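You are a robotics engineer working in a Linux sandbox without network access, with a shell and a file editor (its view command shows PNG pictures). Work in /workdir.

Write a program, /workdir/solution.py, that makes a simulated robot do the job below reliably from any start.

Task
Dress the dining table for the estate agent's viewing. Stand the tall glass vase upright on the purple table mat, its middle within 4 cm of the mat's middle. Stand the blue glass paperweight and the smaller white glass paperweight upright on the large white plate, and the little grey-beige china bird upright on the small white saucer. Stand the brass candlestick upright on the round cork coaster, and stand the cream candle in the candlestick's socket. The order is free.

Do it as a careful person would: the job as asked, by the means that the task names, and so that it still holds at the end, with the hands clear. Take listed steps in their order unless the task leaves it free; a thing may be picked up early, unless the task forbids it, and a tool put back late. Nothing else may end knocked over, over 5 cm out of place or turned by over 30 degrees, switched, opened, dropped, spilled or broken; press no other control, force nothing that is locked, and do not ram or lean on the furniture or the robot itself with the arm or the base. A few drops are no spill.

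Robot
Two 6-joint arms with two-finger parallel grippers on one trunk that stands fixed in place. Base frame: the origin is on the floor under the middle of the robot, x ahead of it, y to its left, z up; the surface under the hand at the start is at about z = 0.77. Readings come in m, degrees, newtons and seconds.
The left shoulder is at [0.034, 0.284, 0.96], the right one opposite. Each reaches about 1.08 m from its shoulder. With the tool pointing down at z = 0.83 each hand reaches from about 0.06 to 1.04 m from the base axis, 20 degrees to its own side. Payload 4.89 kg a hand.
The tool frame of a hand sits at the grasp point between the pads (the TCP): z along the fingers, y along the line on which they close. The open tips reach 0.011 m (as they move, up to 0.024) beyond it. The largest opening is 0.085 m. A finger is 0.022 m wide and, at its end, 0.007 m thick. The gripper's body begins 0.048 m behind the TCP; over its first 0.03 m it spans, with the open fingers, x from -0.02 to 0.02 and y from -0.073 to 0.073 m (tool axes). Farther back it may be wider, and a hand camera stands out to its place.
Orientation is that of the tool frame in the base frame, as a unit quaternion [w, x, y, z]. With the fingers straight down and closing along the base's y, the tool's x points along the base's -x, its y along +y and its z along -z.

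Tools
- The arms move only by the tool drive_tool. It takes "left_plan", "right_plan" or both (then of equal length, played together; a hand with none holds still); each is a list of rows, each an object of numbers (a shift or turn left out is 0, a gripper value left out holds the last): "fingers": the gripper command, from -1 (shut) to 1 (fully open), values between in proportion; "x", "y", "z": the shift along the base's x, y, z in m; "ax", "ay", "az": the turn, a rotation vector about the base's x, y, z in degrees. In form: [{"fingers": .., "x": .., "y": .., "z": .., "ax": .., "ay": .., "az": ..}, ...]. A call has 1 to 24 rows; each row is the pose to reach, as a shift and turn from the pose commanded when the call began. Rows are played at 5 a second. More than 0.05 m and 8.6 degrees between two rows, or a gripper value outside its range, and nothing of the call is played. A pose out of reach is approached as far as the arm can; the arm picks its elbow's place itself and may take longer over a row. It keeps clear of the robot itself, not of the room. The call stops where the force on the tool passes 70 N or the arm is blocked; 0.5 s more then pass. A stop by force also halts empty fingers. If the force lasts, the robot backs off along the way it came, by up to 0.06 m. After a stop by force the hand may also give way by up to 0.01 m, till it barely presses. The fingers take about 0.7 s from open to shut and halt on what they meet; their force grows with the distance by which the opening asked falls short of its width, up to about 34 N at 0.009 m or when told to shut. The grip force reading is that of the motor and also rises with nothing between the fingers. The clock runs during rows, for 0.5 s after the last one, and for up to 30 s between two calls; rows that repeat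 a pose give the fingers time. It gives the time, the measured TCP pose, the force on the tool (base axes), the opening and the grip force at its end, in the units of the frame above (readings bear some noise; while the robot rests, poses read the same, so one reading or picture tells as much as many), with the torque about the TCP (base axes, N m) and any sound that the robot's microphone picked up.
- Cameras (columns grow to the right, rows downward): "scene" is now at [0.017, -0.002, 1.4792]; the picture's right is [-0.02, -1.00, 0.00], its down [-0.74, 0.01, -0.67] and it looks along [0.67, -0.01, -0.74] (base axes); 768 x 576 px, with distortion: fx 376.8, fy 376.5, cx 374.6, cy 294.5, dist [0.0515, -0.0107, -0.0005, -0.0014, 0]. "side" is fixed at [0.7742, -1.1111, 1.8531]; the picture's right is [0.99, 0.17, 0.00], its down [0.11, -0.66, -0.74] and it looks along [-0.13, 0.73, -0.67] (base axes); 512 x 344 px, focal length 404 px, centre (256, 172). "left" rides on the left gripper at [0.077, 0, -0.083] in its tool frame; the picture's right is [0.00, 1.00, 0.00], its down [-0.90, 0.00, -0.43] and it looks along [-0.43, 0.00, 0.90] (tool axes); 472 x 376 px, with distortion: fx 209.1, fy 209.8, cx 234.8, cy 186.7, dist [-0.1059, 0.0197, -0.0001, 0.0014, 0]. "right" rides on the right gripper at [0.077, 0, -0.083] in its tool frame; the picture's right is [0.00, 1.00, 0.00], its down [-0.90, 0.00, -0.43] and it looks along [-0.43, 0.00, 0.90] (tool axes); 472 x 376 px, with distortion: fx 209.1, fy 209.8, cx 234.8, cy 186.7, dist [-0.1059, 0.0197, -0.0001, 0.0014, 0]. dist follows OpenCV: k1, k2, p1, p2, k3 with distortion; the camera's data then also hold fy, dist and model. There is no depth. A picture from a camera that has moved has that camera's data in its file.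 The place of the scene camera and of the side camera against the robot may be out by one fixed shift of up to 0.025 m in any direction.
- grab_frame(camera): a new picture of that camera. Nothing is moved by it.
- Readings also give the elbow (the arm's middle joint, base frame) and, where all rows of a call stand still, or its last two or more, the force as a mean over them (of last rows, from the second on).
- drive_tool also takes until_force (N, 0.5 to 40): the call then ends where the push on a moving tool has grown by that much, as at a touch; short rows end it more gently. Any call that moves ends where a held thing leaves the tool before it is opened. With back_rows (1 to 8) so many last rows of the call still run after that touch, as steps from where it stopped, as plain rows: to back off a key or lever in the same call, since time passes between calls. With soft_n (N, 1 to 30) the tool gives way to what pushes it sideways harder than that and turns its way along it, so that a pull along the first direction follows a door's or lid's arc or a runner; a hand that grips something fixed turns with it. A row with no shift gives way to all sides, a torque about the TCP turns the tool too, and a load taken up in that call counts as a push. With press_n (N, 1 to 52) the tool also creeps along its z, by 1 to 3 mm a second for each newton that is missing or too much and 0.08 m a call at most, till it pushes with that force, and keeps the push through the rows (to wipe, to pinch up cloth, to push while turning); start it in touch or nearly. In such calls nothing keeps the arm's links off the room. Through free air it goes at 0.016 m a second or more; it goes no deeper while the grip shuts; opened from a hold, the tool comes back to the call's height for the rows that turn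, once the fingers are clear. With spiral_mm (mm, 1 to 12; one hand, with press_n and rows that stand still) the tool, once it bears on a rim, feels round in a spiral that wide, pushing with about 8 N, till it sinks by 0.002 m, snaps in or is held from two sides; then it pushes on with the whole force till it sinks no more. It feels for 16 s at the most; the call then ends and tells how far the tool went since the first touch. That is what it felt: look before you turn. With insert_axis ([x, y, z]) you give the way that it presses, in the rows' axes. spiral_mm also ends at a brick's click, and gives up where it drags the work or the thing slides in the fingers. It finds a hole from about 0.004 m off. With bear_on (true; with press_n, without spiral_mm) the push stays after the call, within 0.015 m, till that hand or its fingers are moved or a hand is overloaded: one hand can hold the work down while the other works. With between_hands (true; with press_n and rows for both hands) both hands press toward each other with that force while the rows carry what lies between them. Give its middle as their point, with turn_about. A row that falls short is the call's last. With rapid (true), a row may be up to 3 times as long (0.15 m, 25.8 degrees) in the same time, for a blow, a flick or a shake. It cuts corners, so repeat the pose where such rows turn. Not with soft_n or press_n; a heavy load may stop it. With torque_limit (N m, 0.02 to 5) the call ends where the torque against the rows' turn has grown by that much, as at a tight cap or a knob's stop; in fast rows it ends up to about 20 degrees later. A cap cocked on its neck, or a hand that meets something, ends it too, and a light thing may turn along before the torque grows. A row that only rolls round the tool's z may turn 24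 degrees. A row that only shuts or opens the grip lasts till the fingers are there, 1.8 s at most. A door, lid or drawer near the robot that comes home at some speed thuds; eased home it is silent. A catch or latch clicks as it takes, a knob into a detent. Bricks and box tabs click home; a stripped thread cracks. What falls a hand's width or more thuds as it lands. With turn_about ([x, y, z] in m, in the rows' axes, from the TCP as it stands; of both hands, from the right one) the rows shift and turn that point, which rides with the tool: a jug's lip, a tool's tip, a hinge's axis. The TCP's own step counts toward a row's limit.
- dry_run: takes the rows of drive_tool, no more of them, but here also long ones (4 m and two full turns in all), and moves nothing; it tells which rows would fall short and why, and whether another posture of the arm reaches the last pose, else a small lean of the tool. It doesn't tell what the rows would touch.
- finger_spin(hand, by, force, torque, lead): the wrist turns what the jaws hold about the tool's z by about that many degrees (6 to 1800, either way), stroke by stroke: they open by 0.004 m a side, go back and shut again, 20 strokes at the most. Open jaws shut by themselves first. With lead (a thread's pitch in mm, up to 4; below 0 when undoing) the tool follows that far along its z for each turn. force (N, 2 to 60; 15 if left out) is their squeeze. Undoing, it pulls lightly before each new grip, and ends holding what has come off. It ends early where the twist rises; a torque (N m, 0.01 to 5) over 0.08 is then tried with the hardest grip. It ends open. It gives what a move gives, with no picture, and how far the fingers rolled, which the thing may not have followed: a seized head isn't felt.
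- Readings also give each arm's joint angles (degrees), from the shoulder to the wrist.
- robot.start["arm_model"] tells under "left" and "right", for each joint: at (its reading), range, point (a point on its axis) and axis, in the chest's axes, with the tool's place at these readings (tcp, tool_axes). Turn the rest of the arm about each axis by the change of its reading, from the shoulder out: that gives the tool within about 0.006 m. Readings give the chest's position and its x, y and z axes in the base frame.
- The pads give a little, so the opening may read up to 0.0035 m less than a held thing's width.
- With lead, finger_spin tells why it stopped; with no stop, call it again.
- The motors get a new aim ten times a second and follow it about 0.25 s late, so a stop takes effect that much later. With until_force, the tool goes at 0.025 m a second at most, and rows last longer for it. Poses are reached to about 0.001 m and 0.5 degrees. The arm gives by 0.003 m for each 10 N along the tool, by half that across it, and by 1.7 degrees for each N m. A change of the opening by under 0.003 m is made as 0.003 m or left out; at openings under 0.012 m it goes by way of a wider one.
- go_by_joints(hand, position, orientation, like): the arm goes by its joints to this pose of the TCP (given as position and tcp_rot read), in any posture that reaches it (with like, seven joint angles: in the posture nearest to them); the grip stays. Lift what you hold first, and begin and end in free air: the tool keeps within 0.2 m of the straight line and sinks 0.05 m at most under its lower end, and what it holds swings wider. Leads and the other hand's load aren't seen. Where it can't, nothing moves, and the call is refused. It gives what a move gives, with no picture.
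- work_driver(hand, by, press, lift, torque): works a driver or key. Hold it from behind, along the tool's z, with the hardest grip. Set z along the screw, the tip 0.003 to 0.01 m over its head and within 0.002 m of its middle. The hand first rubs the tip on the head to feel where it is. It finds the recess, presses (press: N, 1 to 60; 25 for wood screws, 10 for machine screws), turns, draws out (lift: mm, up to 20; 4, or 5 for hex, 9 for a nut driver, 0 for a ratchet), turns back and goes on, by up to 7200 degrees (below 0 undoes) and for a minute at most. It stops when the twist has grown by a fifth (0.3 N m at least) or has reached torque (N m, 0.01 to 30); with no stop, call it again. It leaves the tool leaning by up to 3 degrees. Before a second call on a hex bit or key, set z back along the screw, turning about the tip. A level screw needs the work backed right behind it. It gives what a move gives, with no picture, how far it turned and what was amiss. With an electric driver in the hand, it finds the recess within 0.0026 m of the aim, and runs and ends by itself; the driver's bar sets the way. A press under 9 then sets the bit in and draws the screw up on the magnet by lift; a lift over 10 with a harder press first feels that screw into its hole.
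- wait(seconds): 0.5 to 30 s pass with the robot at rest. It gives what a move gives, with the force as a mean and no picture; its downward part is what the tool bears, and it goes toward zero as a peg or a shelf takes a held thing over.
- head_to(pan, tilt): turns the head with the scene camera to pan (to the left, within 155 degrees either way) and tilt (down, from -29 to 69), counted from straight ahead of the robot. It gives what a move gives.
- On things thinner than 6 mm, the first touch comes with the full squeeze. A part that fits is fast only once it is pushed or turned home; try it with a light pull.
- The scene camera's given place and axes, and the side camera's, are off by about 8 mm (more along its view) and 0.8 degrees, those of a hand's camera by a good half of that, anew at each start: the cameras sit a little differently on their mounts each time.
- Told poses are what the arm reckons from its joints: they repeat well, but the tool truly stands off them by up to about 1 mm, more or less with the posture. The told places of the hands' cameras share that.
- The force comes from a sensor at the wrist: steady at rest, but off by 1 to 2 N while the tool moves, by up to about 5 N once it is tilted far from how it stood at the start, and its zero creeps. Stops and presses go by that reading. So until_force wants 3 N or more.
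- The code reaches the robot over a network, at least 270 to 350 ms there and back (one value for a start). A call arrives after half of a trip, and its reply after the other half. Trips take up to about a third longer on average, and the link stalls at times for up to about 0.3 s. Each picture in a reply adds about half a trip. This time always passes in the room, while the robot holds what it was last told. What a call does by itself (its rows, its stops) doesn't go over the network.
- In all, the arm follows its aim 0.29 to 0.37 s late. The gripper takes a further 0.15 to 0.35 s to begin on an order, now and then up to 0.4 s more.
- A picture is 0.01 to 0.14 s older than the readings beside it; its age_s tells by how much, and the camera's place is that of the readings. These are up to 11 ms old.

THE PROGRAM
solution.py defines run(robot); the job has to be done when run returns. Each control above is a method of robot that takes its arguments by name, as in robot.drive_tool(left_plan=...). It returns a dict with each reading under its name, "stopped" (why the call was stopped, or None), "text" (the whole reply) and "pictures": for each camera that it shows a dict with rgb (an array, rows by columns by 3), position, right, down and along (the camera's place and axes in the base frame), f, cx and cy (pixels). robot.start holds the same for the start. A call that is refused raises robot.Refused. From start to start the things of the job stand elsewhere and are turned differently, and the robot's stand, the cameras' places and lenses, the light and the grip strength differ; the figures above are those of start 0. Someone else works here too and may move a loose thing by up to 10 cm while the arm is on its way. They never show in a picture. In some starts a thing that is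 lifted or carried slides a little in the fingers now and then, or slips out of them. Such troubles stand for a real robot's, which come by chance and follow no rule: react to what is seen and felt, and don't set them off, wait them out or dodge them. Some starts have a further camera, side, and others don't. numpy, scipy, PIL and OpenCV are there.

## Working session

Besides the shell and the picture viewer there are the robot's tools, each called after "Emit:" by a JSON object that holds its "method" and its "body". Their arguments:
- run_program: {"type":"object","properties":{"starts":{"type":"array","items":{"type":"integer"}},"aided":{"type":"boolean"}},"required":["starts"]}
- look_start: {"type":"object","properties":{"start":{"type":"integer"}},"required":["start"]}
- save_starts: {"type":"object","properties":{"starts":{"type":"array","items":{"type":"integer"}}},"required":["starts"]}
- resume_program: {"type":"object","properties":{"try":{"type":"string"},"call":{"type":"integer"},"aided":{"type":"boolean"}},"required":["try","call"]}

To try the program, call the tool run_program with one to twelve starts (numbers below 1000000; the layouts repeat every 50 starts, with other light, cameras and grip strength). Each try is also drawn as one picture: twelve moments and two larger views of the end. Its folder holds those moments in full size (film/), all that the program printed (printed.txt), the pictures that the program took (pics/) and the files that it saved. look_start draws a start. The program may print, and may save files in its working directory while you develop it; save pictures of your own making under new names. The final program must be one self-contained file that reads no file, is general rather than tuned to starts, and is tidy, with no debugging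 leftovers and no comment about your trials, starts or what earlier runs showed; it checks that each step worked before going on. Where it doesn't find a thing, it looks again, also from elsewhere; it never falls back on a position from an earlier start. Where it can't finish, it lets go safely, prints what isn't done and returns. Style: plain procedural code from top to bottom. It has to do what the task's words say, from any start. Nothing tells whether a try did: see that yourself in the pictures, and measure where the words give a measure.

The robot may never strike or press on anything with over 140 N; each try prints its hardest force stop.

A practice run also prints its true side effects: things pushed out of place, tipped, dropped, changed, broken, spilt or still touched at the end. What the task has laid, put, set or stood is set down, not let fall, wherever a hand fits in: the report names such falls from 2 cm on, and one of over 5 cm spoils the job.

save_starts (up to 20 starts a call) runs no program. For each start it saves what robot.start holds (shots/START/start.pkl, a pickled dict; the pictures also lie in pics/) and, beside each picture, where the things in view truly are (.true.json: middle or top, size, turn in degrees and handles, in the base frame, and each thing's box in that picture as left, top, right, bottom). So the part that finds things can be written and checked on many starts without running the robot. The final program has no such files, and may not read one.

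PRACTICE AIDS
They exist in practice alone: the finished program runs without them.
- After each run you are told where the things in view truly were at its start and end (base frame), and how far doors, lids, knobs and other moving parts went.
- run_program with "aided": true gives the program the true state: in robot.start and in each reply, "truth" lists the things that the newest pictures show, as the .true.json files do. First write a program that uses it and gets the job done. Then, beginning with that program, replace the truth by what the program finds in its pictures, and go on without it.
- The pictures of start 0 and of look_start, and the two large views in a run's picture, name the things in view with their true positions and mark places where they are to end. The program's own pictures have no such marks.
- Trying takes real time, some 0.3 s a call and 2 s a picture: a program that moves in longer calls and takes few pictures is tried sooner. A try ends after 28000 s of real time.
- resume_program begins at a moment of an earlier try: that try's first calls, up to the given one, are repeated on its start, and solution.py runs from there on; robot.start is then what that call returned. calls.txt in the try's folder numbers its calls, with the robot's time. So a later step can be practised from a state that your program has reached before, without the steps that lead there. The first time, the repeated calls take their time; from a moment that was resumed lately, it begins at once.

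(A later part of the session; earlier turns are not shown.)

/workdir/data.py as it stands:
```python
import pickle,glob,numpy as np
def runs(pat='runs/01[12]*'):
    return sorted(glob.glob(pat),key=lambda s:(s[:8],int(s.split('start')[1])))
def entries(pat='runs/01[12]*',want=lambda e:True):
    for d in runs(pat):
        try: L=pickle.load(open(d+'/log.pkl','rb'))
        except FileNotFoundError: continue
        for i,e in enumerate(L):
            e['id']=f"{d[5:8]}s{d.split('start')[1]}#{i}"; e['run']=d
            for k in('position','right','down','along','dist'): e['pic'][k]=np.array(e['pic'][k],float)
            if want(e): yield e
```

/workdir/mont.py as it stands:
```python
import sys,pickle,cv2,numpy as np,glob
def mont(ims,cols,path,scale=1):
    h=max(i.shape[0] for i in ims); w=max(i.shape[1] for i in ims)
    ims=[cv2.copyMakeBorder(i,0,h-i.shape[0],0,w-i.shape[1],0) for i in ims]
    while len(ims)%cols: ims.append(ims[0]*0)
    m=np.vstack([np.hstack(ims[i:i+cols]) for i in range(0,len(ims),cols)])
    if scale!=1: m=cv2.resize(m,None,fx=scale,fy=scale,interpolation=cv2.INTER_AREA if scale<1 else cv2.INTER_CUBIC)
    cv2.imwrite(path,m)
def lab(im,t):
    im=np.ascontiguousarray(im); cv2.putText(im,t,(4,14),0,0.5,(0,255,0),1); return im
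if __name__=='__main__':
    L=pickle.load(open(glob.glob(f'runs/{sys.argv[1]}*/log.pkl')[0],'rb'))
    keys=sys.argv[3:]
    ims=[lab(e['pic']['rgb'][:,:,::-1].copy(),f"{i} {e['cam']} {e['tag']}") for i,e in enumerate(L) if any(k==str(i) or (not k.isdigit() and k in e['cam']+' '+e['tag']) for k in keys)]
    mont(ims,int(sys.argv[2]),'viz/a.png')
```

Emit:
{"method": "run_program", "body": {"starts": [107,105,102,108], "aided": true}}

```text
start 107: the program ran to its end; ended at 309 s after 167 calls; force stops 0; side effects: none; picture: runs/021_start107/film.png
truly, at the start (base frame, m): tall glass vase middle [0.75, 0.01, 0.939], turned -90.0 degrees; table mat middle [0.94, 0.01, 0.773], turned -90.0 degrees; glass paperweight middle [0.555, -0.296, 0.805], turned 154.0 degrees; dinner plate middle [0.842, -0.335, 0.782], turned -5.0 degrees; glass paperweight middle [0.761, -0.102, 0.793], turned 78.0 degrees; china bird middle [0.641, -0.095, 0.796], turned -93.0 degrees; saucer middle [0.92, 0.26, 0.78], turned -90.0 degrees; brass candlestick middle [0.8, 0.4, 0.84], turned 1.0 degrees; coaster middle [0.565, 0.074, 0.773], turned -79.0 degrees; dinner candle middle [0.573, 0.31, 0.78], turned -90.0 degrees; left candlestick's socket top [0.8, 0.4, 0.882], turned 1.0 degrees
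truly, at the end (base frame, m): tall glass vase middle [0.935, 0.009, 0.945], turned -90.0 degrees; table mat middle [0.94, 0.01, 0.773], turned -90.0 degrees; glass paperweight middle [0.879, -0.331, 0.812], turned 152.0 degrees; dinner plate middle [0.842, -0.335, 0.782], turned -5.0 degrees; glass paperweight middle [0.792, -0.339, 0.799], turned 78.0 degrees; china bird middle [0.913, 0.262, 0.802], turned -20.0 degrees; saucer middle [0.92, 0.26, 0.78], turned -90.0 degrees; brass candlestick middle [0.564, 0.074, 0.845], turned -20.0 degrees; coaster middle [0.566, 0.074, 0.773], turned -79.0 degrees; dinner candle middle [0.564, 0.074, 0.988], turned 48.0 degrees; left candlestick's socket top [0.564, 0.074, 0.887], turned -20.0 degrees; salt shaker middle [0.65, 0.5, 0.814], turned -90.0 degrees
STOP 94.1 do_job:blue stopped in row 7 (right hand): the held thing left the tool; the comma
Trouble: the right hand was held up: stopped in row 7 (right hand): the held thing left the tool; the commanded pose is now the measured one
poke 22.3 real 534 robot 309.0

start 105: the program ran to its end; ended at 285 s after 159 calls; force stops 0; side effects: none; picture: runs/021_start105/film.png
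truly, at the start (base frame, m): tall glass vase middle [0.732, 0.024, 0.939], turned 166.0 degrees; table mat middle [0.94, 0.06, 0.773], turned -90.0 degrees; glass paperweight middle [0.589, -0.522, 0.805], turned 104.0 degrees; dinner plate middle [0.83, -0.24, 0.782], turned -90.0 degrees; glass paperweight middle [0.594, -0.14, 0.793], turned 177.0 degrees; china bird middle [0.557, -0.003, 0.796], turned 126.0 degrees; saucer middle [0.8, 0.372, 0.78], turned 111.0 degrees; brass candlestick middle [0.741, 0.208, 0.84], turned 82.0 degrees; coaster middle [0.577, 0.195, 0.773], turned 100.0 degrees; dinner candle middle [0.573, 0.36, 0.78], turned -90.0 degrees; left candlestick's socket top [0.741, 0.208, 0.882], turned 82.0 degrees
truly, at the end (base frame, m): tall glass vase middle [0.94, 0.045, 0.945], turned 161.0 degrees; table mat middle [0.94, 0.06, 0.773], turned -90.0 degrees; glass paperweight middle [0.869, -0.232, 0.812], turned 108.0 degrees; dinner plate middle [0.83, -0.24, 0.782], turned -90.0 degrees; glass paperweight middle [0.785, -0.252, 0.799], turned 177.0 degrees; china bird middle [0.811, 0.368, 0.802], turned 160.0 degrees; saucer middle [0.8, 0.372, 0.78], turned 111.0 degrees; brass candlestick middle [0.579, 0.195, 0.845], turned 82.0 degrees; coaster middle [0.577, 0.195, 0.773], turned 100.0 degrees; dinner candle middle [0.58, 0.194, 0.989], turned 41.0 degrees; left candlestick's socket top [0.579, 0.195, 0.887], turned 82.0 degrees; salt shaker middle [0.65, 0.55, 0.814], turned -90.0 degrees
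replan blue poke -1.5 poke 21.2 real 510 robot 285.0

start 102: the program ran to its end; ended at 525 s after 281 calls; force stops 0; side effects: none; picture: runs/021_start102/film.png
truly, at the start (base frame, m): tall glass vase middle [0.759, -0.075, 0.939], turned -97.0 degrees; table mat middle [0.99, -0.04, 0.773], turned -90.0 degrees; glass paperweight middle [0.626, -0.392, 0.805], turned -143.0 degrees; dinner plate middle [0.892, -0.414, 0.782], turned -176.0 degrees; glass paperweight middle [0.597, -0.175, 0.793], turned 2.0 degrees; china bird middle [0.757, -0.207, 0.796], turned 172.0 degrees; saucer middle [0.922, 0.272, 0.78], turned -155.0 degrees; brass candlestick middle [0.68, 0.339, 0.84], turned 1.0 degrees; coaster middle [0.674, 0.119, 0.773], turned -149.0 degrees; dinner candle middle [0.623, 0.26, 0.78], turned -90.0 degrees; left candlestick's socket top [0.68, 0.339, 0.882], turned 1.0 degrees
truly, at the end (base frame, m): tall glass vase middle [0.991, -0.037, 0.945], turned -95.0 degrees; table mat middle [0.99, -0.04, 0.773], turned -90.0 degrees; glass paperweight middle [0.932, -0.413, 0.812], turned -143.0 degrees; dinner plate middle [0.892, -0.414, 0.782], turned -176.0 degrees; glass paperweight middle [0.845, -0.416, 0.799], turned 2.0 degrees; china bird middle [0.757, -0.207, 0.796], turned 172.0 degrees; saucer middle [0.922, 0.272, 0.78], turned -155.0 degrees; brass candlestick middle [0.674, 0.121, 0.845], turned 1.0 degrees; coaster middle [0.674, 0.119, 0.773], turned -149.0 degrees; dinner candle middle [0.673, 0.122, 0.988], turned 59.0 degrees; left candlestick's socket top [0.674, 0.121, 0.887], turned 1.0 degrees
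replan bird replan bird replan bird Trouble: the bird is not to be seen where it was
replan bird replan bird replan bird replan bird replan bird Trouble: the bird does not stay where it is seen
replan bird replan bird replan bird replan bird replan bird Trouble: the bird does not stay where it is seen
poke 1.6 poke -0.4 poke -0.0 poke 0.6 poke 21.8 replan bird replan bird replan bird replan bird replan bird Trouble: the bird does not stay where it is seen
replan bird replan bird replan bird replan bird replan bird Trouble: the bird does not stay where it is seen
replan bird replan bird replan bird replan bird replan bird Trouble: the bird does not stay where it is seen
Not done: the bird does not stand on the saucer.
real 859 robot 524.7

start 108: the program ran to its end; ended at 294 s after 159 calls; force stops 0; side effects: none; picture: runs/021_start108/film.png
truly, at the start (base frame, m): tall glass vase middle [0.651, -0.026, 0.939], turned -93.0 degrees; table mat middle [0.89, 0.01, 0.773], turned -90.0 degrees; glass paperweight middle [0.505, -0.435, 0.805], turned -98.0 degrees; dinner plate middle [0.777, -0.335, 0.782], turned -88.0 degrees; glass paperweight middle [0.736, -0.144, 0.793], turned 179.0 degrees; china bird middle [0.527, -0.061, 0.796], turned -119.0 degrees; saucer middle [0.87, 0.26, 0.78], turned -90.0 degrees; brass candlestick middle [0.716, 0.267, 0.84], turned -109.0 degrees; coaster middle [0.513, 0.174, 0.773], turned -153.0 degrees; dinner candle middle [0.523, 0.31, 0.78], turned -90.0 degrees; left candlestick's socket top [0.716, 0.267, 0.882], turned -109.0 degrees
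truly, at the end (base frame, m): tall glass vase middle [0.904, 0.012, 0.945], turned -82.0 degrees; table mat middle [0.89, 0.01, 0.773], turned -90.0 degrees; glass paperweight middle [0.819, -0.329, 0.812], turned -98.0 degrees; dinner plate middle [0.777, -0.335, 0.782], turned -88.0 degrees; glass paperweight middle [0.733, -0.342, 0.799], turned 119.0 degrees; china bird middle [0.88, 0.263, 0.802], turned -162.0 degrees; saucer middle [0.87, 0.26, 0.78], turned -90.0 degrees; brass candlestick middle [0.515, 0.175, 0.845], turned -104.0 degrees; coaster middle [0.514, 0.174, 0.773], turned -153.0 degrees; dinner candle middle [0.515, 0.176, 0.988], turned 61.0 degrees; left candlestick's socket top [0.515, 0.175, 0.887], turned -104.0 degrees; salt shaker middle [0.6, 0.5, 0.814], turned -90.0 degrees
poke -1.3 poke 21.6 real 516 robot 293.5
```

```bash
cd /workdir && grep -n "" runs/021_start107/trace.txt | sed -n '/do_job:blue/,+45p' | head -80 | cut -c1-260; ls runs/020_start107/pics | grep png | sed -n 26,45p; python3 - <<'E'
from PIL import Image
import glob
fs=[f for f in sorted(glob.glob('/workdir/runs/020_start107/pics/*.png')) if 47<=int(f.split('/')[-1][:3])<=56]
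print(fs)
ims=[Image.open(f).convert('RGB') for f in fs]
W=Image.new('RGB',(768*3,576*2))
for i,m in enumerate(ims[:6]): W.paste(m.resize((768,int(768*m.height/m.width))),(i%3*768,i//3*576))
W.resize((1728,864)).save('viz/a.png')
E
```

```text
78:>> do_job:blue
79:76.6 l5 [0.4203, 0.5195, 1.1796] F[0.3, -1.5, 0.3] w0.0851 
80:>> do_job:blue/close_in:blue
81:80.5 r9 [0.5534, -0.293, 0.8903] F[-0.7, -0.1, 0.2] w0.0851 
82:   pic 22 right
83:   = follow blue 0.0024 <[0.5552, -0.295, 0.77] y0 s0.89 ax[0.0, 0.0, 1.0]>
84:84.0 r10 [0.5555, -0.2956, 0.8445] F[-0.4, 0.3, 0.0] w0.0851 
85:   pic 23 right
86:   = follow blue 0.0003 <[0.5555, -0.295, 0.77] y0 s0.87 ax[0.0, 0.0, 1.0]>
87:87.4 r9 [0.5559, -0.2947, 0.8002] F[-0.3, -0.1, 0.1] w0.0851 
88:   pic 24 right
89:   = close_in blue right True 
90:89.5 r1 [0.5558, -0.2948, 0.8009] F[0.1, -0.7, 1.5] w0.0747 
91:91.4 r5 [0.5553, -0.2948, 0.8401] F[-0.4, -0.1, -5.7] w0.0747  blue[0.554, -0.295, 0.845] y154 t0 f0.809
92:>> do_job:blue/glance
93:   pic 25 scene
94:   = follow plate 0.0024 <[0.8432, -0.3355, 0.77] y0 s0.99 ax[0.0, 0.0, 1.0]>
95:   = glance plate 0.0024 
96:94.1 r17 [0.6735, -0.3079, 0.8406] F[-0.2, -0.2, -0.1] w0.0644 row 7 (right hand): the held thing left the tool; blue[0.613, -0.292, 0.805] y142 t0 f0.77
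97:   ! do_job the right hand was held up: stopped in row 7 (right hand): the held thing left the tool; the commanded pose is now the measured one
98:>> let_go
99:>> let_go
100:95.9 r1 [0.6735, -0.308, 0.8404] F[-0.7, -0.3, -0.5] w0.0851 
101:98.0 r6 [0.6733, -0.3079, 0.9304] F[0.3, 0.4, 0.1] w0.0851 
102:100.2 r6 [0.6733, -0.3078, 1.0202] F[-0.6, 0.0, 0.4] w0.0851 
103:>> survey
104:102.5 r7 [0.5003, -0.3595, 1.1996] F[-0.5, 0.6, -0.8] w0.0851 
105:104.5 l5 [0.5, 0.3594, 1.2] F[-0.6, -0.8, -0.3] w0.0851 
106:   pic 26 scene
107:   pic 27 left
108:   pic 28 right
109:   = take_stock None 
110:   plate <[0.8432, -0.3355, 0.77] y0 s0.99 ax[0.0, 0.0, 1.0]>
111:    saucer <[0.9214, 0.2576, 0.77] y0 s0.91 ax[0.0, 0.0, 1.0]>
112:    stick <[0.7992, 0.3973, 0.77] y0 s0.82 ax[0.0, 0.0, 1.0]>
113:    coaster <[0.5636, 0.0753, 0.77] y0 s0.95 ax[0.0, 0.0, 1.0]>
114:    vase <[0.9358, 0.0077, 0.776] y0 s0.69 ax[0.0, 0.0, 1.0]>
115:    mat <[0.9398, 0.0104, 0.77] y1 s0.91 ax[0.0, 0.0, 1.0]>
116:    candle <[0.6703, 0.3106, 0.7805] y180 s0.89 ax[-1.0, -0.0055, 0.0]>
117:    bird <[0.6399, -0.1017, 0.77] y268 s0.93 ax[0.0, 0.0, 1.0]>
118:    salt <[0.6513, 0.5003, 0.77] y0 s0.81 ax[0.0, 0.0, 1.0]>
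119:    white <[0.7641, -0.099, 0.77] y0 s0.78 ax[0.0, 0.0, 1.0]>
120:    blue <[0.6137, -0.2897, 0.77] y0 s0.77 ax[0.0, 0.0, 1.0]>
121:
122:>> do_job:blue
123:109.0 l5 [0.419, 0.5204, 1.1801] F[-0.1, -1.7, -0.4] w0.0851 
124:>> do_job:blue/close_in:blue
125:113.1 r9 [0.614, -0.2904, 0.8899] F[-0.4, 0.2, 0.2] w0.0851 
126:   pic 29 right
127:   = follow blue 0.0015 <[0.6147, -0.2908, 0.77] y0 s0.86 ax[0.0, 0.0, 1.0]>
128:116.5 r9 [0.6146, -0.2903, 0.8453] F[-0.5, 0.1, 0.2] w0.0851 
129:   pic 30 right
130:   = follow blue 0.0003 <[0.6148, -0.2911, 0.77] y0 s0.81 ax[0.0, 0.0, 1.0]>
131:120.0 r10 [0.6151, -0.2911, 0.8002] F[-0.7, 0.6, 0.4] w0.0851 
132:   pic 31 right
133:   = close_in blue right True 
134:122.2 r1 [0.6151, -0.2915, 0.8007] F[-0.9, -0.1, 3.9] w0.0757 
135:124.2 r5 [0.6149, -0.2915, 0.8399] F[-0.2, 0.2, -5.0] w0.0757  blue[0.613, -0.291, 0.845] y142 t0 f0.809
136:>> do_job:blue/glance
137:   pic 32 scene
138:   = follow plate 0.0004 <[0.8437, -0.3355, 0.77] y0 s0.78 ax[0.0, 0.0, 1.0]>
139:   = glance plate 0.0004 
140:128.6 r14 [0.8831, -0.3312, 0.8401] F[0.0, 0.3, -5.1] w0.0757  blue[0.881, -0.331, 0.845] y152 t1 f0.809
141:>> do_job:blue/glance
142:   pic 33 right
143:   pic 34 scene
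144:   = follow plate 0.0032 <[0.8405, -0.3351, 0.77] y0 s0.85 ax[0.0, 0.0, 1.0]>
145:   = glance plate 0.0032 
146:131.0 r1 [0.8814, -0.3304, 0.8403] F[-0.4, 0.3, -5.1] w0.0757  blue[0.879, -0.331, 0.845] y152 t1 f0.809
147:>> do_job:blue/set_down
148:133.2 r6 [0.8797, -0.331, 0.8191] F[-0.6, 0.1, -5.4] w0.0757  blue[0.878, -0.331, 0.824] y152 t0 f0.788
149:136.3 r17 [0.8802, -0.3313, 0.8072] F[-0.5, 0.6, -4.0] w0.0757 row 11 (right hand): the force on the tool change blue[0.879, -0.331, 0.812] y152 t0 f0.776
150:137.8 r1 [0.8804, -0.3314, 0.8073] F[-0.7, -0.2, 0.6] w0.0851 
151:139.6 r4 [0.8801, -0.3311, 0.8864] F[-0.8, -0.6, -0.5] w0.0851 
152:   pic 35 right
153:   = follow blue 0.0033 <[0.877, -0.3297, 0.776] y0 s0.61 ax[0.0, 0.0, 1.0]>
154:>> do_job:white
155:>> do_job:white/close_in:white
156:144.2 r9 [0.7642, -0.0985, 0.8849] F[-0.1, -0.3, 0.1] w0.0784 
157:   pic 36 right
048_right.png
054_right.png
056_right.png
059_right.png
062_scene.png
064_right.png
065_scene.png
075_scene.png
076_left.png
077_right.png
081_right.png
083_right.png
086_right.png
089_scene.png
091_right.png
092_scene.png
099_right.png
101_right.png
104_right.png
106_right.png
['/workdir/runs/020_start107/pics/047_left.png', '/workdir/runs/020_start107/pics/048_right.png', '/workdir/runs/020_start107/pics/054_right.png', '/workdir/runs/020_start107/pics/056_right.png']
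```

View /workdir/viz/a.png

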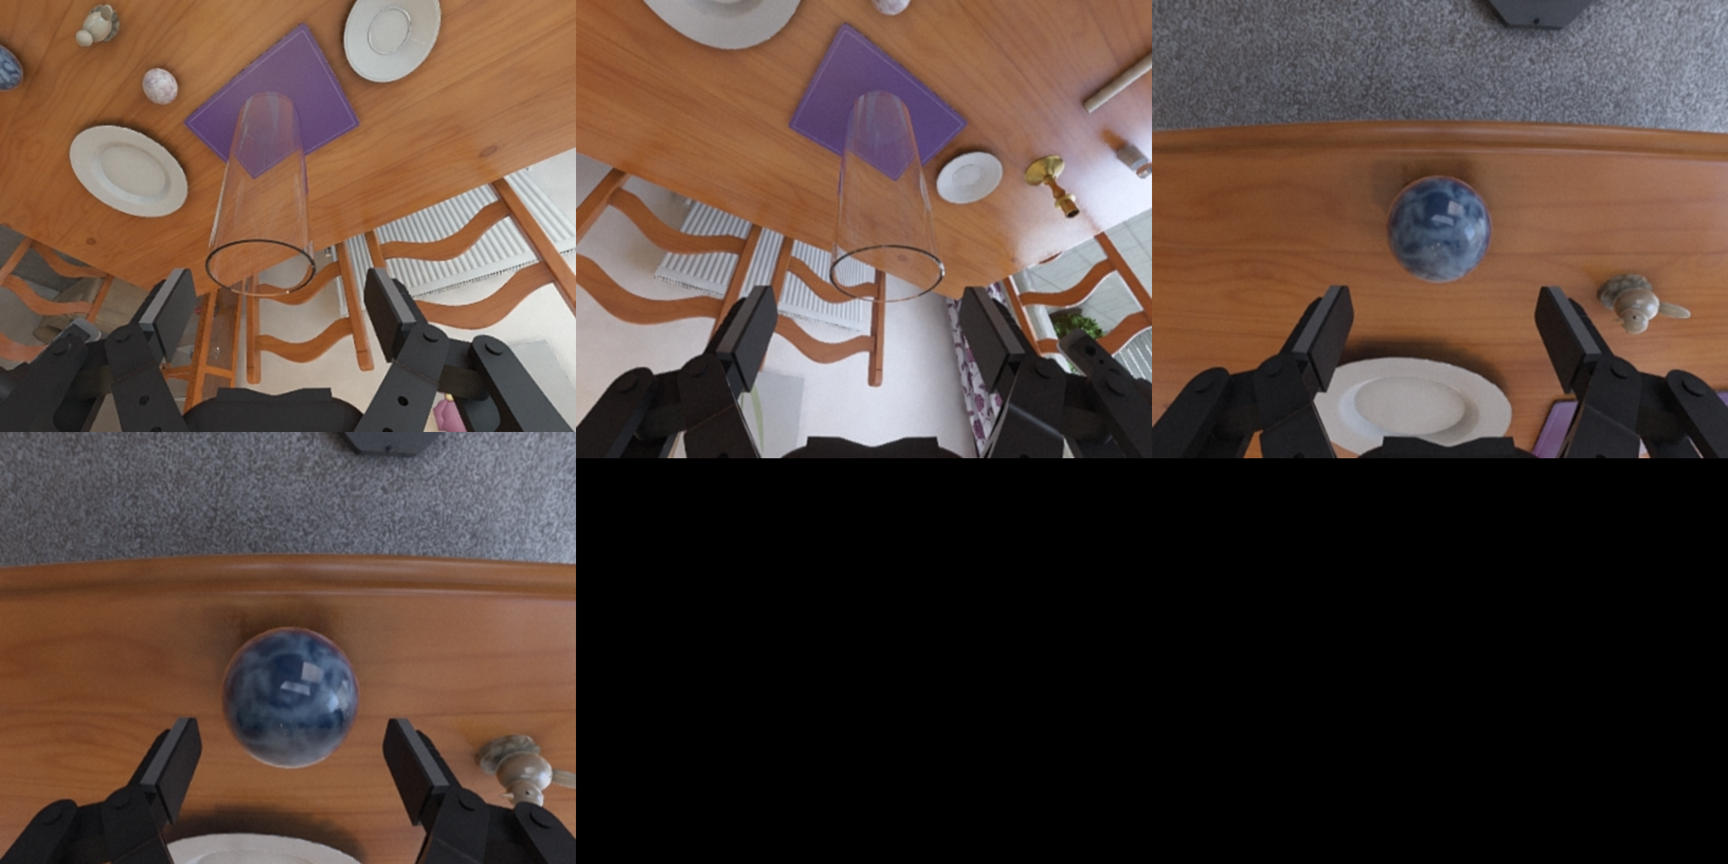

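```bash
cd /workdir && cat > pm.py <<'E'
import sys,glob
from PIL import Image, ImageDraw
run=sys.argv[1]; cols=int(sys.argv[2]); want=[int(a) for a in sys.argv[3:]]
fs=[f for f in sorted(glob.glob(f'/workdir/runs/{run}/pics/*.png')) if int(f.split('/')[-1][:3]) in want]
w=1700//cols; h=int(w*.8)
W=Image.new('RGB',(w*cols,h*((len(fs)+cols-1)//cols)))
for i,f in enumerate(fs):
    m=Image.open(f).convert('RGB'); m=m.resize((w,int(w*m.height/m.width)),Image.LANCZOS); ImageDraw.Draw(m).text((4,4),f.split('/')[-1],fill='yellow')
    W.paste(m,(i%cols*w,i//cols*h))
W.save('viz/a.png')
E
python3 pm.py 020_start107 3 59 62 64 65 77 81
```

```text
(no output)
```

View /workdir/viz/a.png

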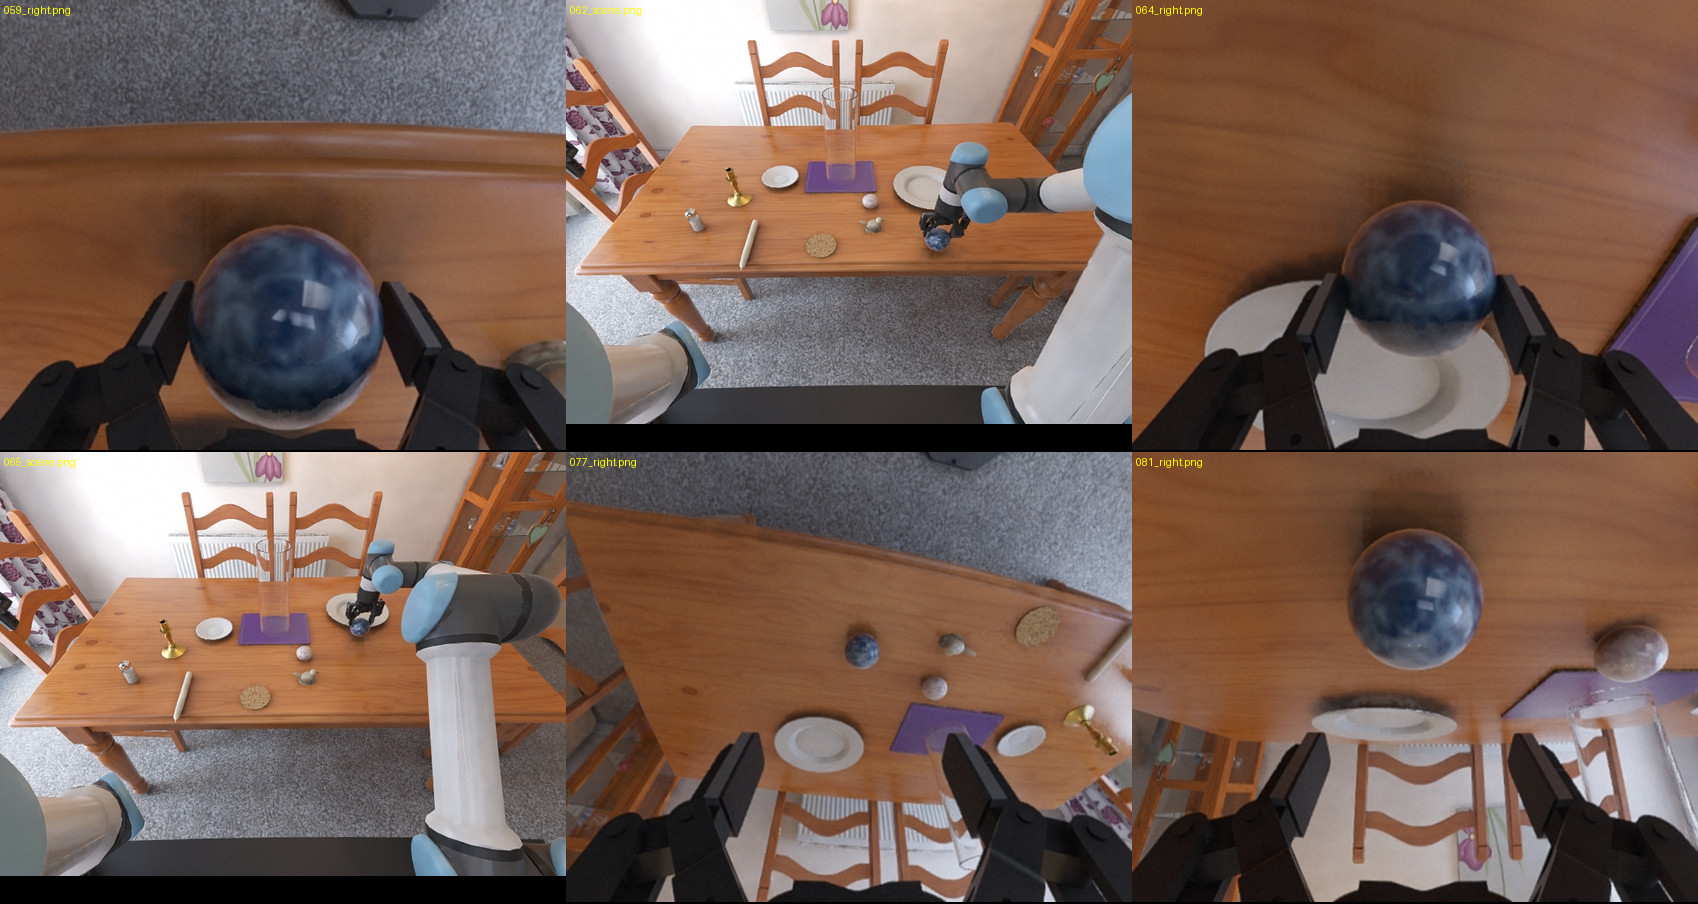

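```bash
cd /workdir && ls runs/020_start105/pics | grep png | tail -12 | tr '\n' ' '; tail -32 runs/020_start105/calls.txt | tr '\n' ';'; python3 pm.py 020_start105 3 $(ls runs/020_start105/pics | grep png | tail -9 | cut -c1-3)
```

```text
139_left.png 141_left.png 143_left.png 145_left.png 148_left.png 150_left.png 153_scene.png 156_left.png 168_left.png 171_scene.png 172_left.png 173_right.png 121 211.3 s grab_frame;122 214.1 s drive_tool;123 214.4 s grab_frame;124 216.7 s drive_tool;125 217.1 s grab_frame;126 220.2 s drive_tool;127 220.6 s grab_frame;128 223.7 s drive_tool;129 224.1 s grab_frame;130 225.9 s drive_tool;131 227.7 s drive_tool;132 228.0 s grab_frame;133 232.6 s drive_tool;134 236.8 s drive_tool;135 237.1 s grab_frame;136 239.3 s drive_tool;137 240.4 s drive_tool;138 241.5 s drive_tool;139 242.6 s drive_tool;140 243.8 s drive_tool;141 247.9 s drive_tool;142 251.3 s drive_tool;143 253.7 s drive_tool;144 255.8 s drive_tool;145 256.1 s grab_frame;146 258.6 s drive_tool;147 260.6 s drive_tool;148 260.9 s grab_frame;149 261.5 s grab_frame;150 262.0 s grab_frame;151 264.9 s drive_tool;152 266.9 s drive_tool;
```

View /workdir/viz/a.png

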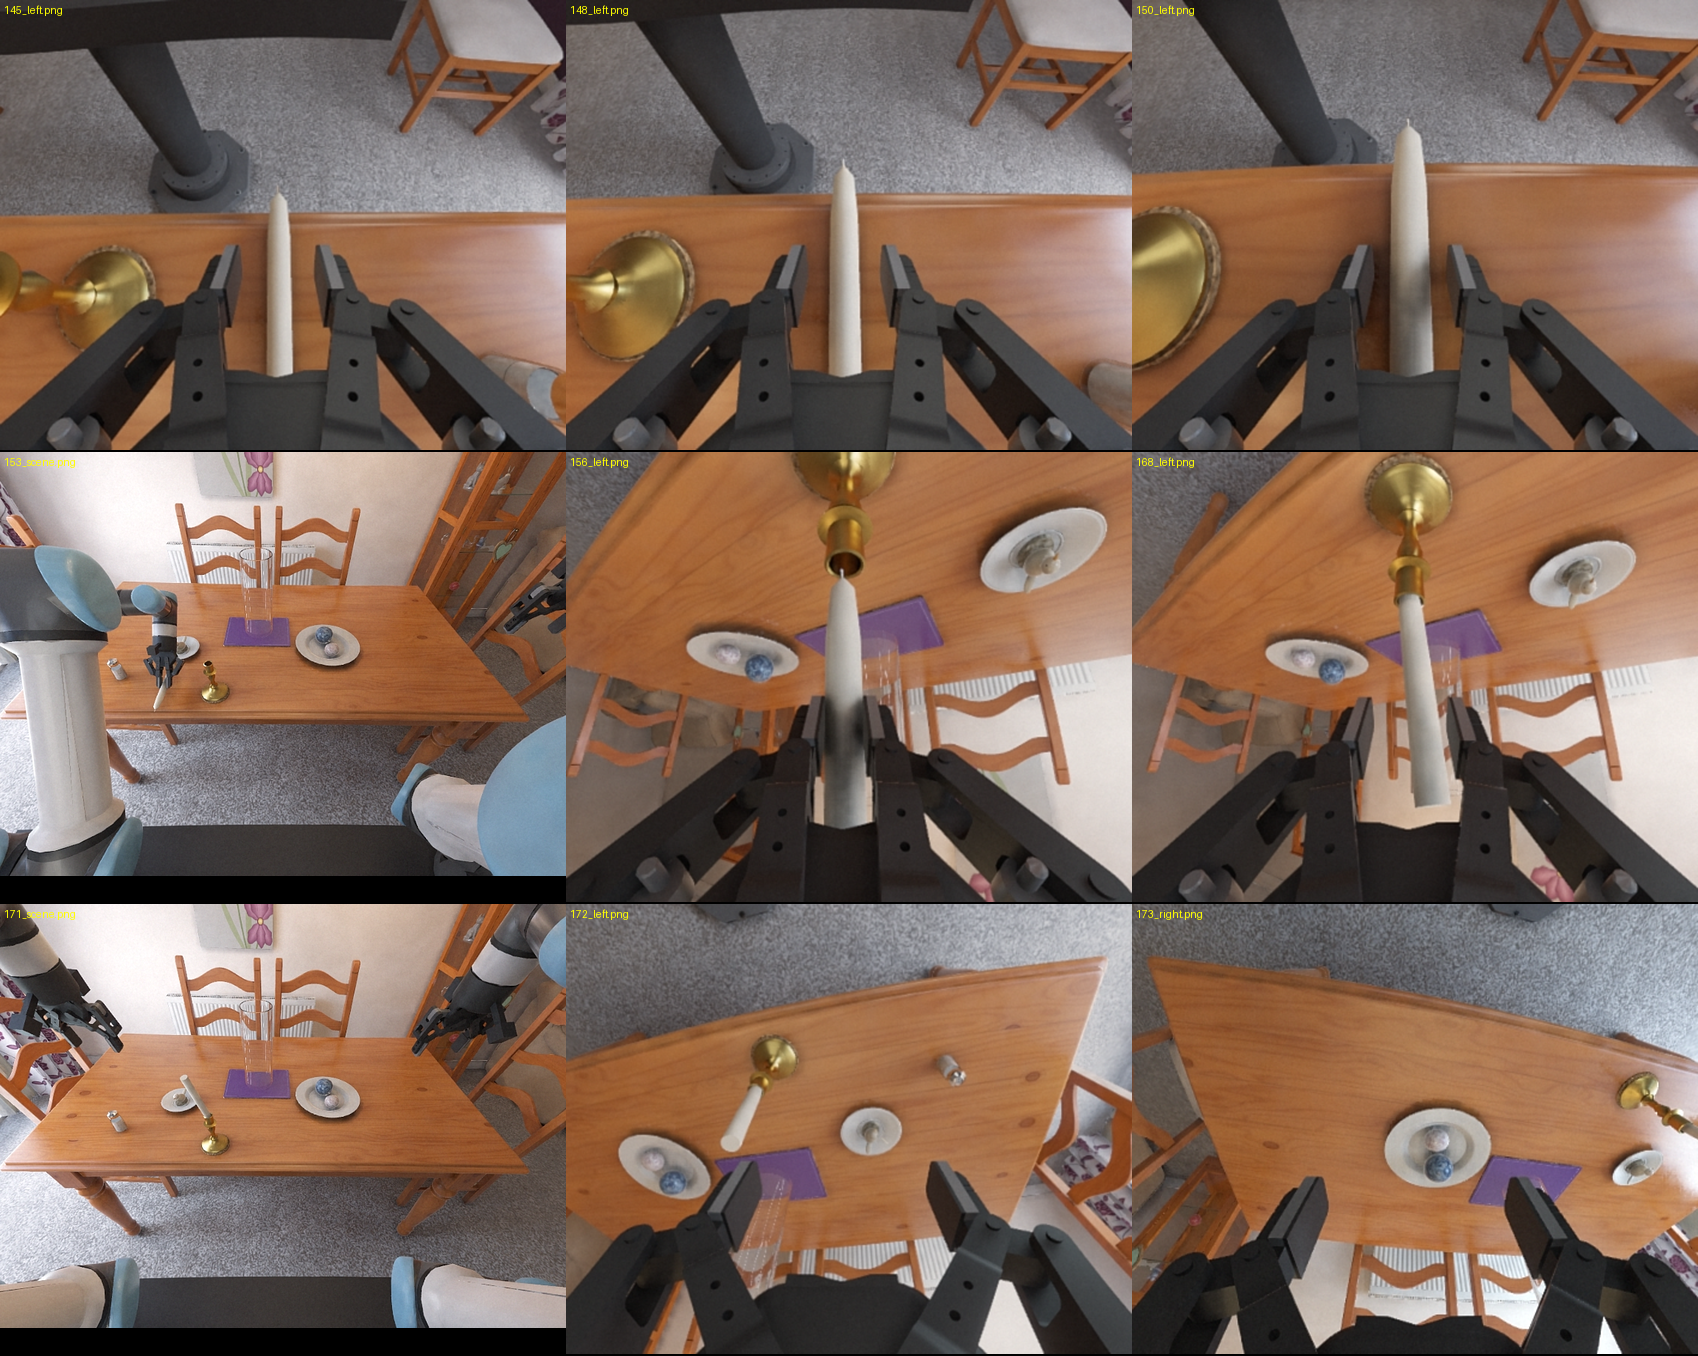

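```bash
cd /workdir && python3 pm.py 020_start105 2 139 141 143; cat runs/020_start105/pics/143_left.json | head -c 900; echo; cat lib.py; grep -n -A22 "do_job:candle$" runs/021_start105/trace.txt | cut -c1-200; sed -n 112,121p runs/020_start105/calls.txt
```

```text
{"position": [0.5511, 0.36, 1.0394], "right": [0.0151, 0.9999, 0.0012], "down": [0.9831, -0.015, 0.1825], "along": [0.1825, -0.0016, -0.9833], "f": 209.1, "cx": 234.8, "cy": 186.7, "fy": 209.8, "dist": [-0.1059, 0.0197, -0.0001, 0.0014, 0], "model": "radial", "age_s": 0.028}
import numpy as np,cv2,time
exec(''.join(open('/workdir/src/'+f).read() for f in('a_head.py','b_arm.py','c_vision.py','d_find.py','e_job.py')),globals())
from data import *
from mont import mont,lab
def reset(): state.update(things={},held={},mounts={},wood={},edge=0.4)
def setup(e): state['now']=e['now']
def logs(pat):
    cur=[]
    for e in entries(pat):
        if cur and cur[0]['run']!=e['run']: yield cur; cur=[]
        cur.append(e)
    if cur: yield cur
def draw(im,view,parts,col=(0,255,0),k=1):
    pts,_=outline(view,parts,200)
    for q in project(view,pts): cv2.circle(im,tuple(((q+.5)*k).astype(int)),0 if k<2 else 1,col,-1)
reset()

def calib(L):
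    reset()
    for h in SIDE:
        es=[e for e in L if e['cam']==h and e['tag'] in('park','overview','lookout')][:2]
        setup(es[-1]); calibrate_hand(h,[e['pic'] for e in es])
def shape_of(n,t):
    c=np.array(t['centre']); foot=at_height(c,t['foot_top_z'][0])
    if n=='candle':
        parts=[(p-[0,0,.097])@turn([0,1,0],90).T+[0,0,CANDLE_RADIUS] for p in SHAPES[n]]
        return parts,at_height(c,TABLE),t['yaw']-90
    if n=='bird': foot=foot+.009*heading(t['yaw'])
    return SHAPES[n],foot,{'bird':t['yaw'],'mat':t['yaw']+90}.get(n,0)

NAMES={'vase':'vase','mat':'mat','plate':'plate','bird':'bird','saucer':'saucer','candlestick':'stick','coaster':'coaster','candle':'candle','shaker':'salt'}
def named(ts):
    T={}
    for t in ts:
        n=t['name']; n=('blue' if t['size'][0]>0.07 else 'white') if n=='glass paperweight' else NAMES.get(n.split()[-1])
        if n: T[n]=t
    return T
def shots(cam,rng=range(60)):
    import json
    for s in rng:
        S=pickle.load(open(f'shots/{s}/start.pkl','rb'))
        pic=S['pictures'][cam]
        for k in('position','right','down','along','dist'):
            if k in pic: pic[k]=np.array(pic[k],float)
        yield dict(id=f'shot{s}',cam=cam,pic=pic,now=S,tag='start',truth=named(json.load(open(f'shots/{s}/pics/000_{cam}.true.json'))['things']))

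def truth_thing(n,t):
    c=np.array(t['centre'])
    if n=='candle' and t['tilt']>45:
        y=t['yaw']-90; return dict(foot=at_height(c-.097*heading(y),TABLE+CANDLE_RADIUS),rot=turn(UP,y)@turn([0,1,0],90),yaw=y)
    foot=at_height(c,t['foot_top_z'][0]); y={'bird':t['yaw'],'mat':t['yaw']+90}.get(n,0)
    if n=='bird': foot=foot+.009*heading(y)
    return dict(foot=foot,rot=turn(UP,y),yaw=y)
def view_of(e): setup(e); return develop(e['cam'],e['pic'])
def restore(e):
    import copy
    state.update(copy.deepcopy(e['state'])); state['now']=e['now']
    return develop(e['cam'],e['pic'])
def load(run): return list(entries(f'runs/{run}'))
def show(v,e,key,parts=(),crop=None,k=1):
    im=e['pic']['rgb'][:,:,::-1].copy()
    m=cv2.cvtColor((np.clip(v['share'][key],0,1)*255).astype(np.uint8),cv2.COLOR_GRAY2BGR); m[...,1]=m[...,1]*(.4+.6*v['seen']); m[...,2]=np.maximum(m[...,2],(1-v['seen'])*120)
    out=[]
    for I in(im,m):
        if k!=1: I=cv2.resize(I,None,fx=k,fy=k,interpolation=cv2.INTER_CUBIC)
        for p,c in zip(parts,((0,255,0),(0,255,255),(255,255,0))): draw(I,v,p,c,k)
        if crop is not None: I=cv2.getRectSubPix(I,(472,376),tuple(map(float,project(v,crop)*k)))
        out.append(lab(I,e['id']+' '+e['tag'][-22:]))
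    return out
213:>> do_job:candle
214->> do_job:candle/inspect_candle
215-214.6 l5 [0.6263, 0.3604, 0.9409] F[0.3, -0.2, -0.2] w0.0851 
216-   pic 51 left
217-   = follow candle 0.0006 <[0.6691, 0.3599, 0.7805] y180 s0.89 ax[-1.0, 0.0068, 0.0]>
218->> do_job:candle/close_in:candle
219-219.1 l14 [0.5998, 0.3604, 0.9124] F[-0.2, -0.2, 0.6] w0.0403 
220-222.6 l13 [0.5749, 0.3602, 0.8862] F[-0.2, -0.9, 2.4] w0.0403 
221-   pic 52 left
222-   = follow candle 0.0014 <[0.669, 0.3612, 0.7805] y180 s0.91 ax[-1.0, 0.0011, 0.0]>
223-225.9 l9 [0.5753, 0.3611, 0.8422] F[-0.7, -1.0, 2.5] w0.0403 
224-   pic 53 left
225-   = follow candle 0.0006 <[0.6686, 0.3609, 0.7805] y180 s0.85 ax[-1.0, 0.0011, 0.0]>
226-229.4 l10 [0.5744, 0.361, 0.7965] F[-0.3, -0.6, 2.4] w0.0403 
227-   pic 54 left
228-   = close_in candle left True 
229-231.6 l1 [0.5743, 0.361, 0.7967] F[0.3, -0.7, 2.7] w0.0209 
230-233.3 l4 [0.5744, 0.3614, 0.8265] F[-0.7, -0.9, 1.4] w0.0209  candle[0.573, 0.361, 0.81] y-93 t90 f0.798
231->> do_job:candle/glance
232-   pic 55 scene
233-   = follow stick 0.0030 <[0.5755, 0.1928, 0.776] y0 s0.92 ax[0.0, 0.0, 1.0]>
234-   = glance stick 0.0030 
235-239.9 l24 [0.6118, 0.3178, 1.0345] F[-1.1, -0.2, 1.5] w0.0209  candle[0.621, 0.33, 1.02] y-171 t73 f0.978
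112 197.5 s drive_tool
113 199.6 s drive_tool
114 202.4 s drive_tool
115 204.1 s drive_tool
116 205.8 s drive_tool
117 206.2 s grab_frame
118 208.3 s drive_tool
119 208.6 s grab_frame
120 211.0 s drive_tool
121 211.3 s grab_frame
```

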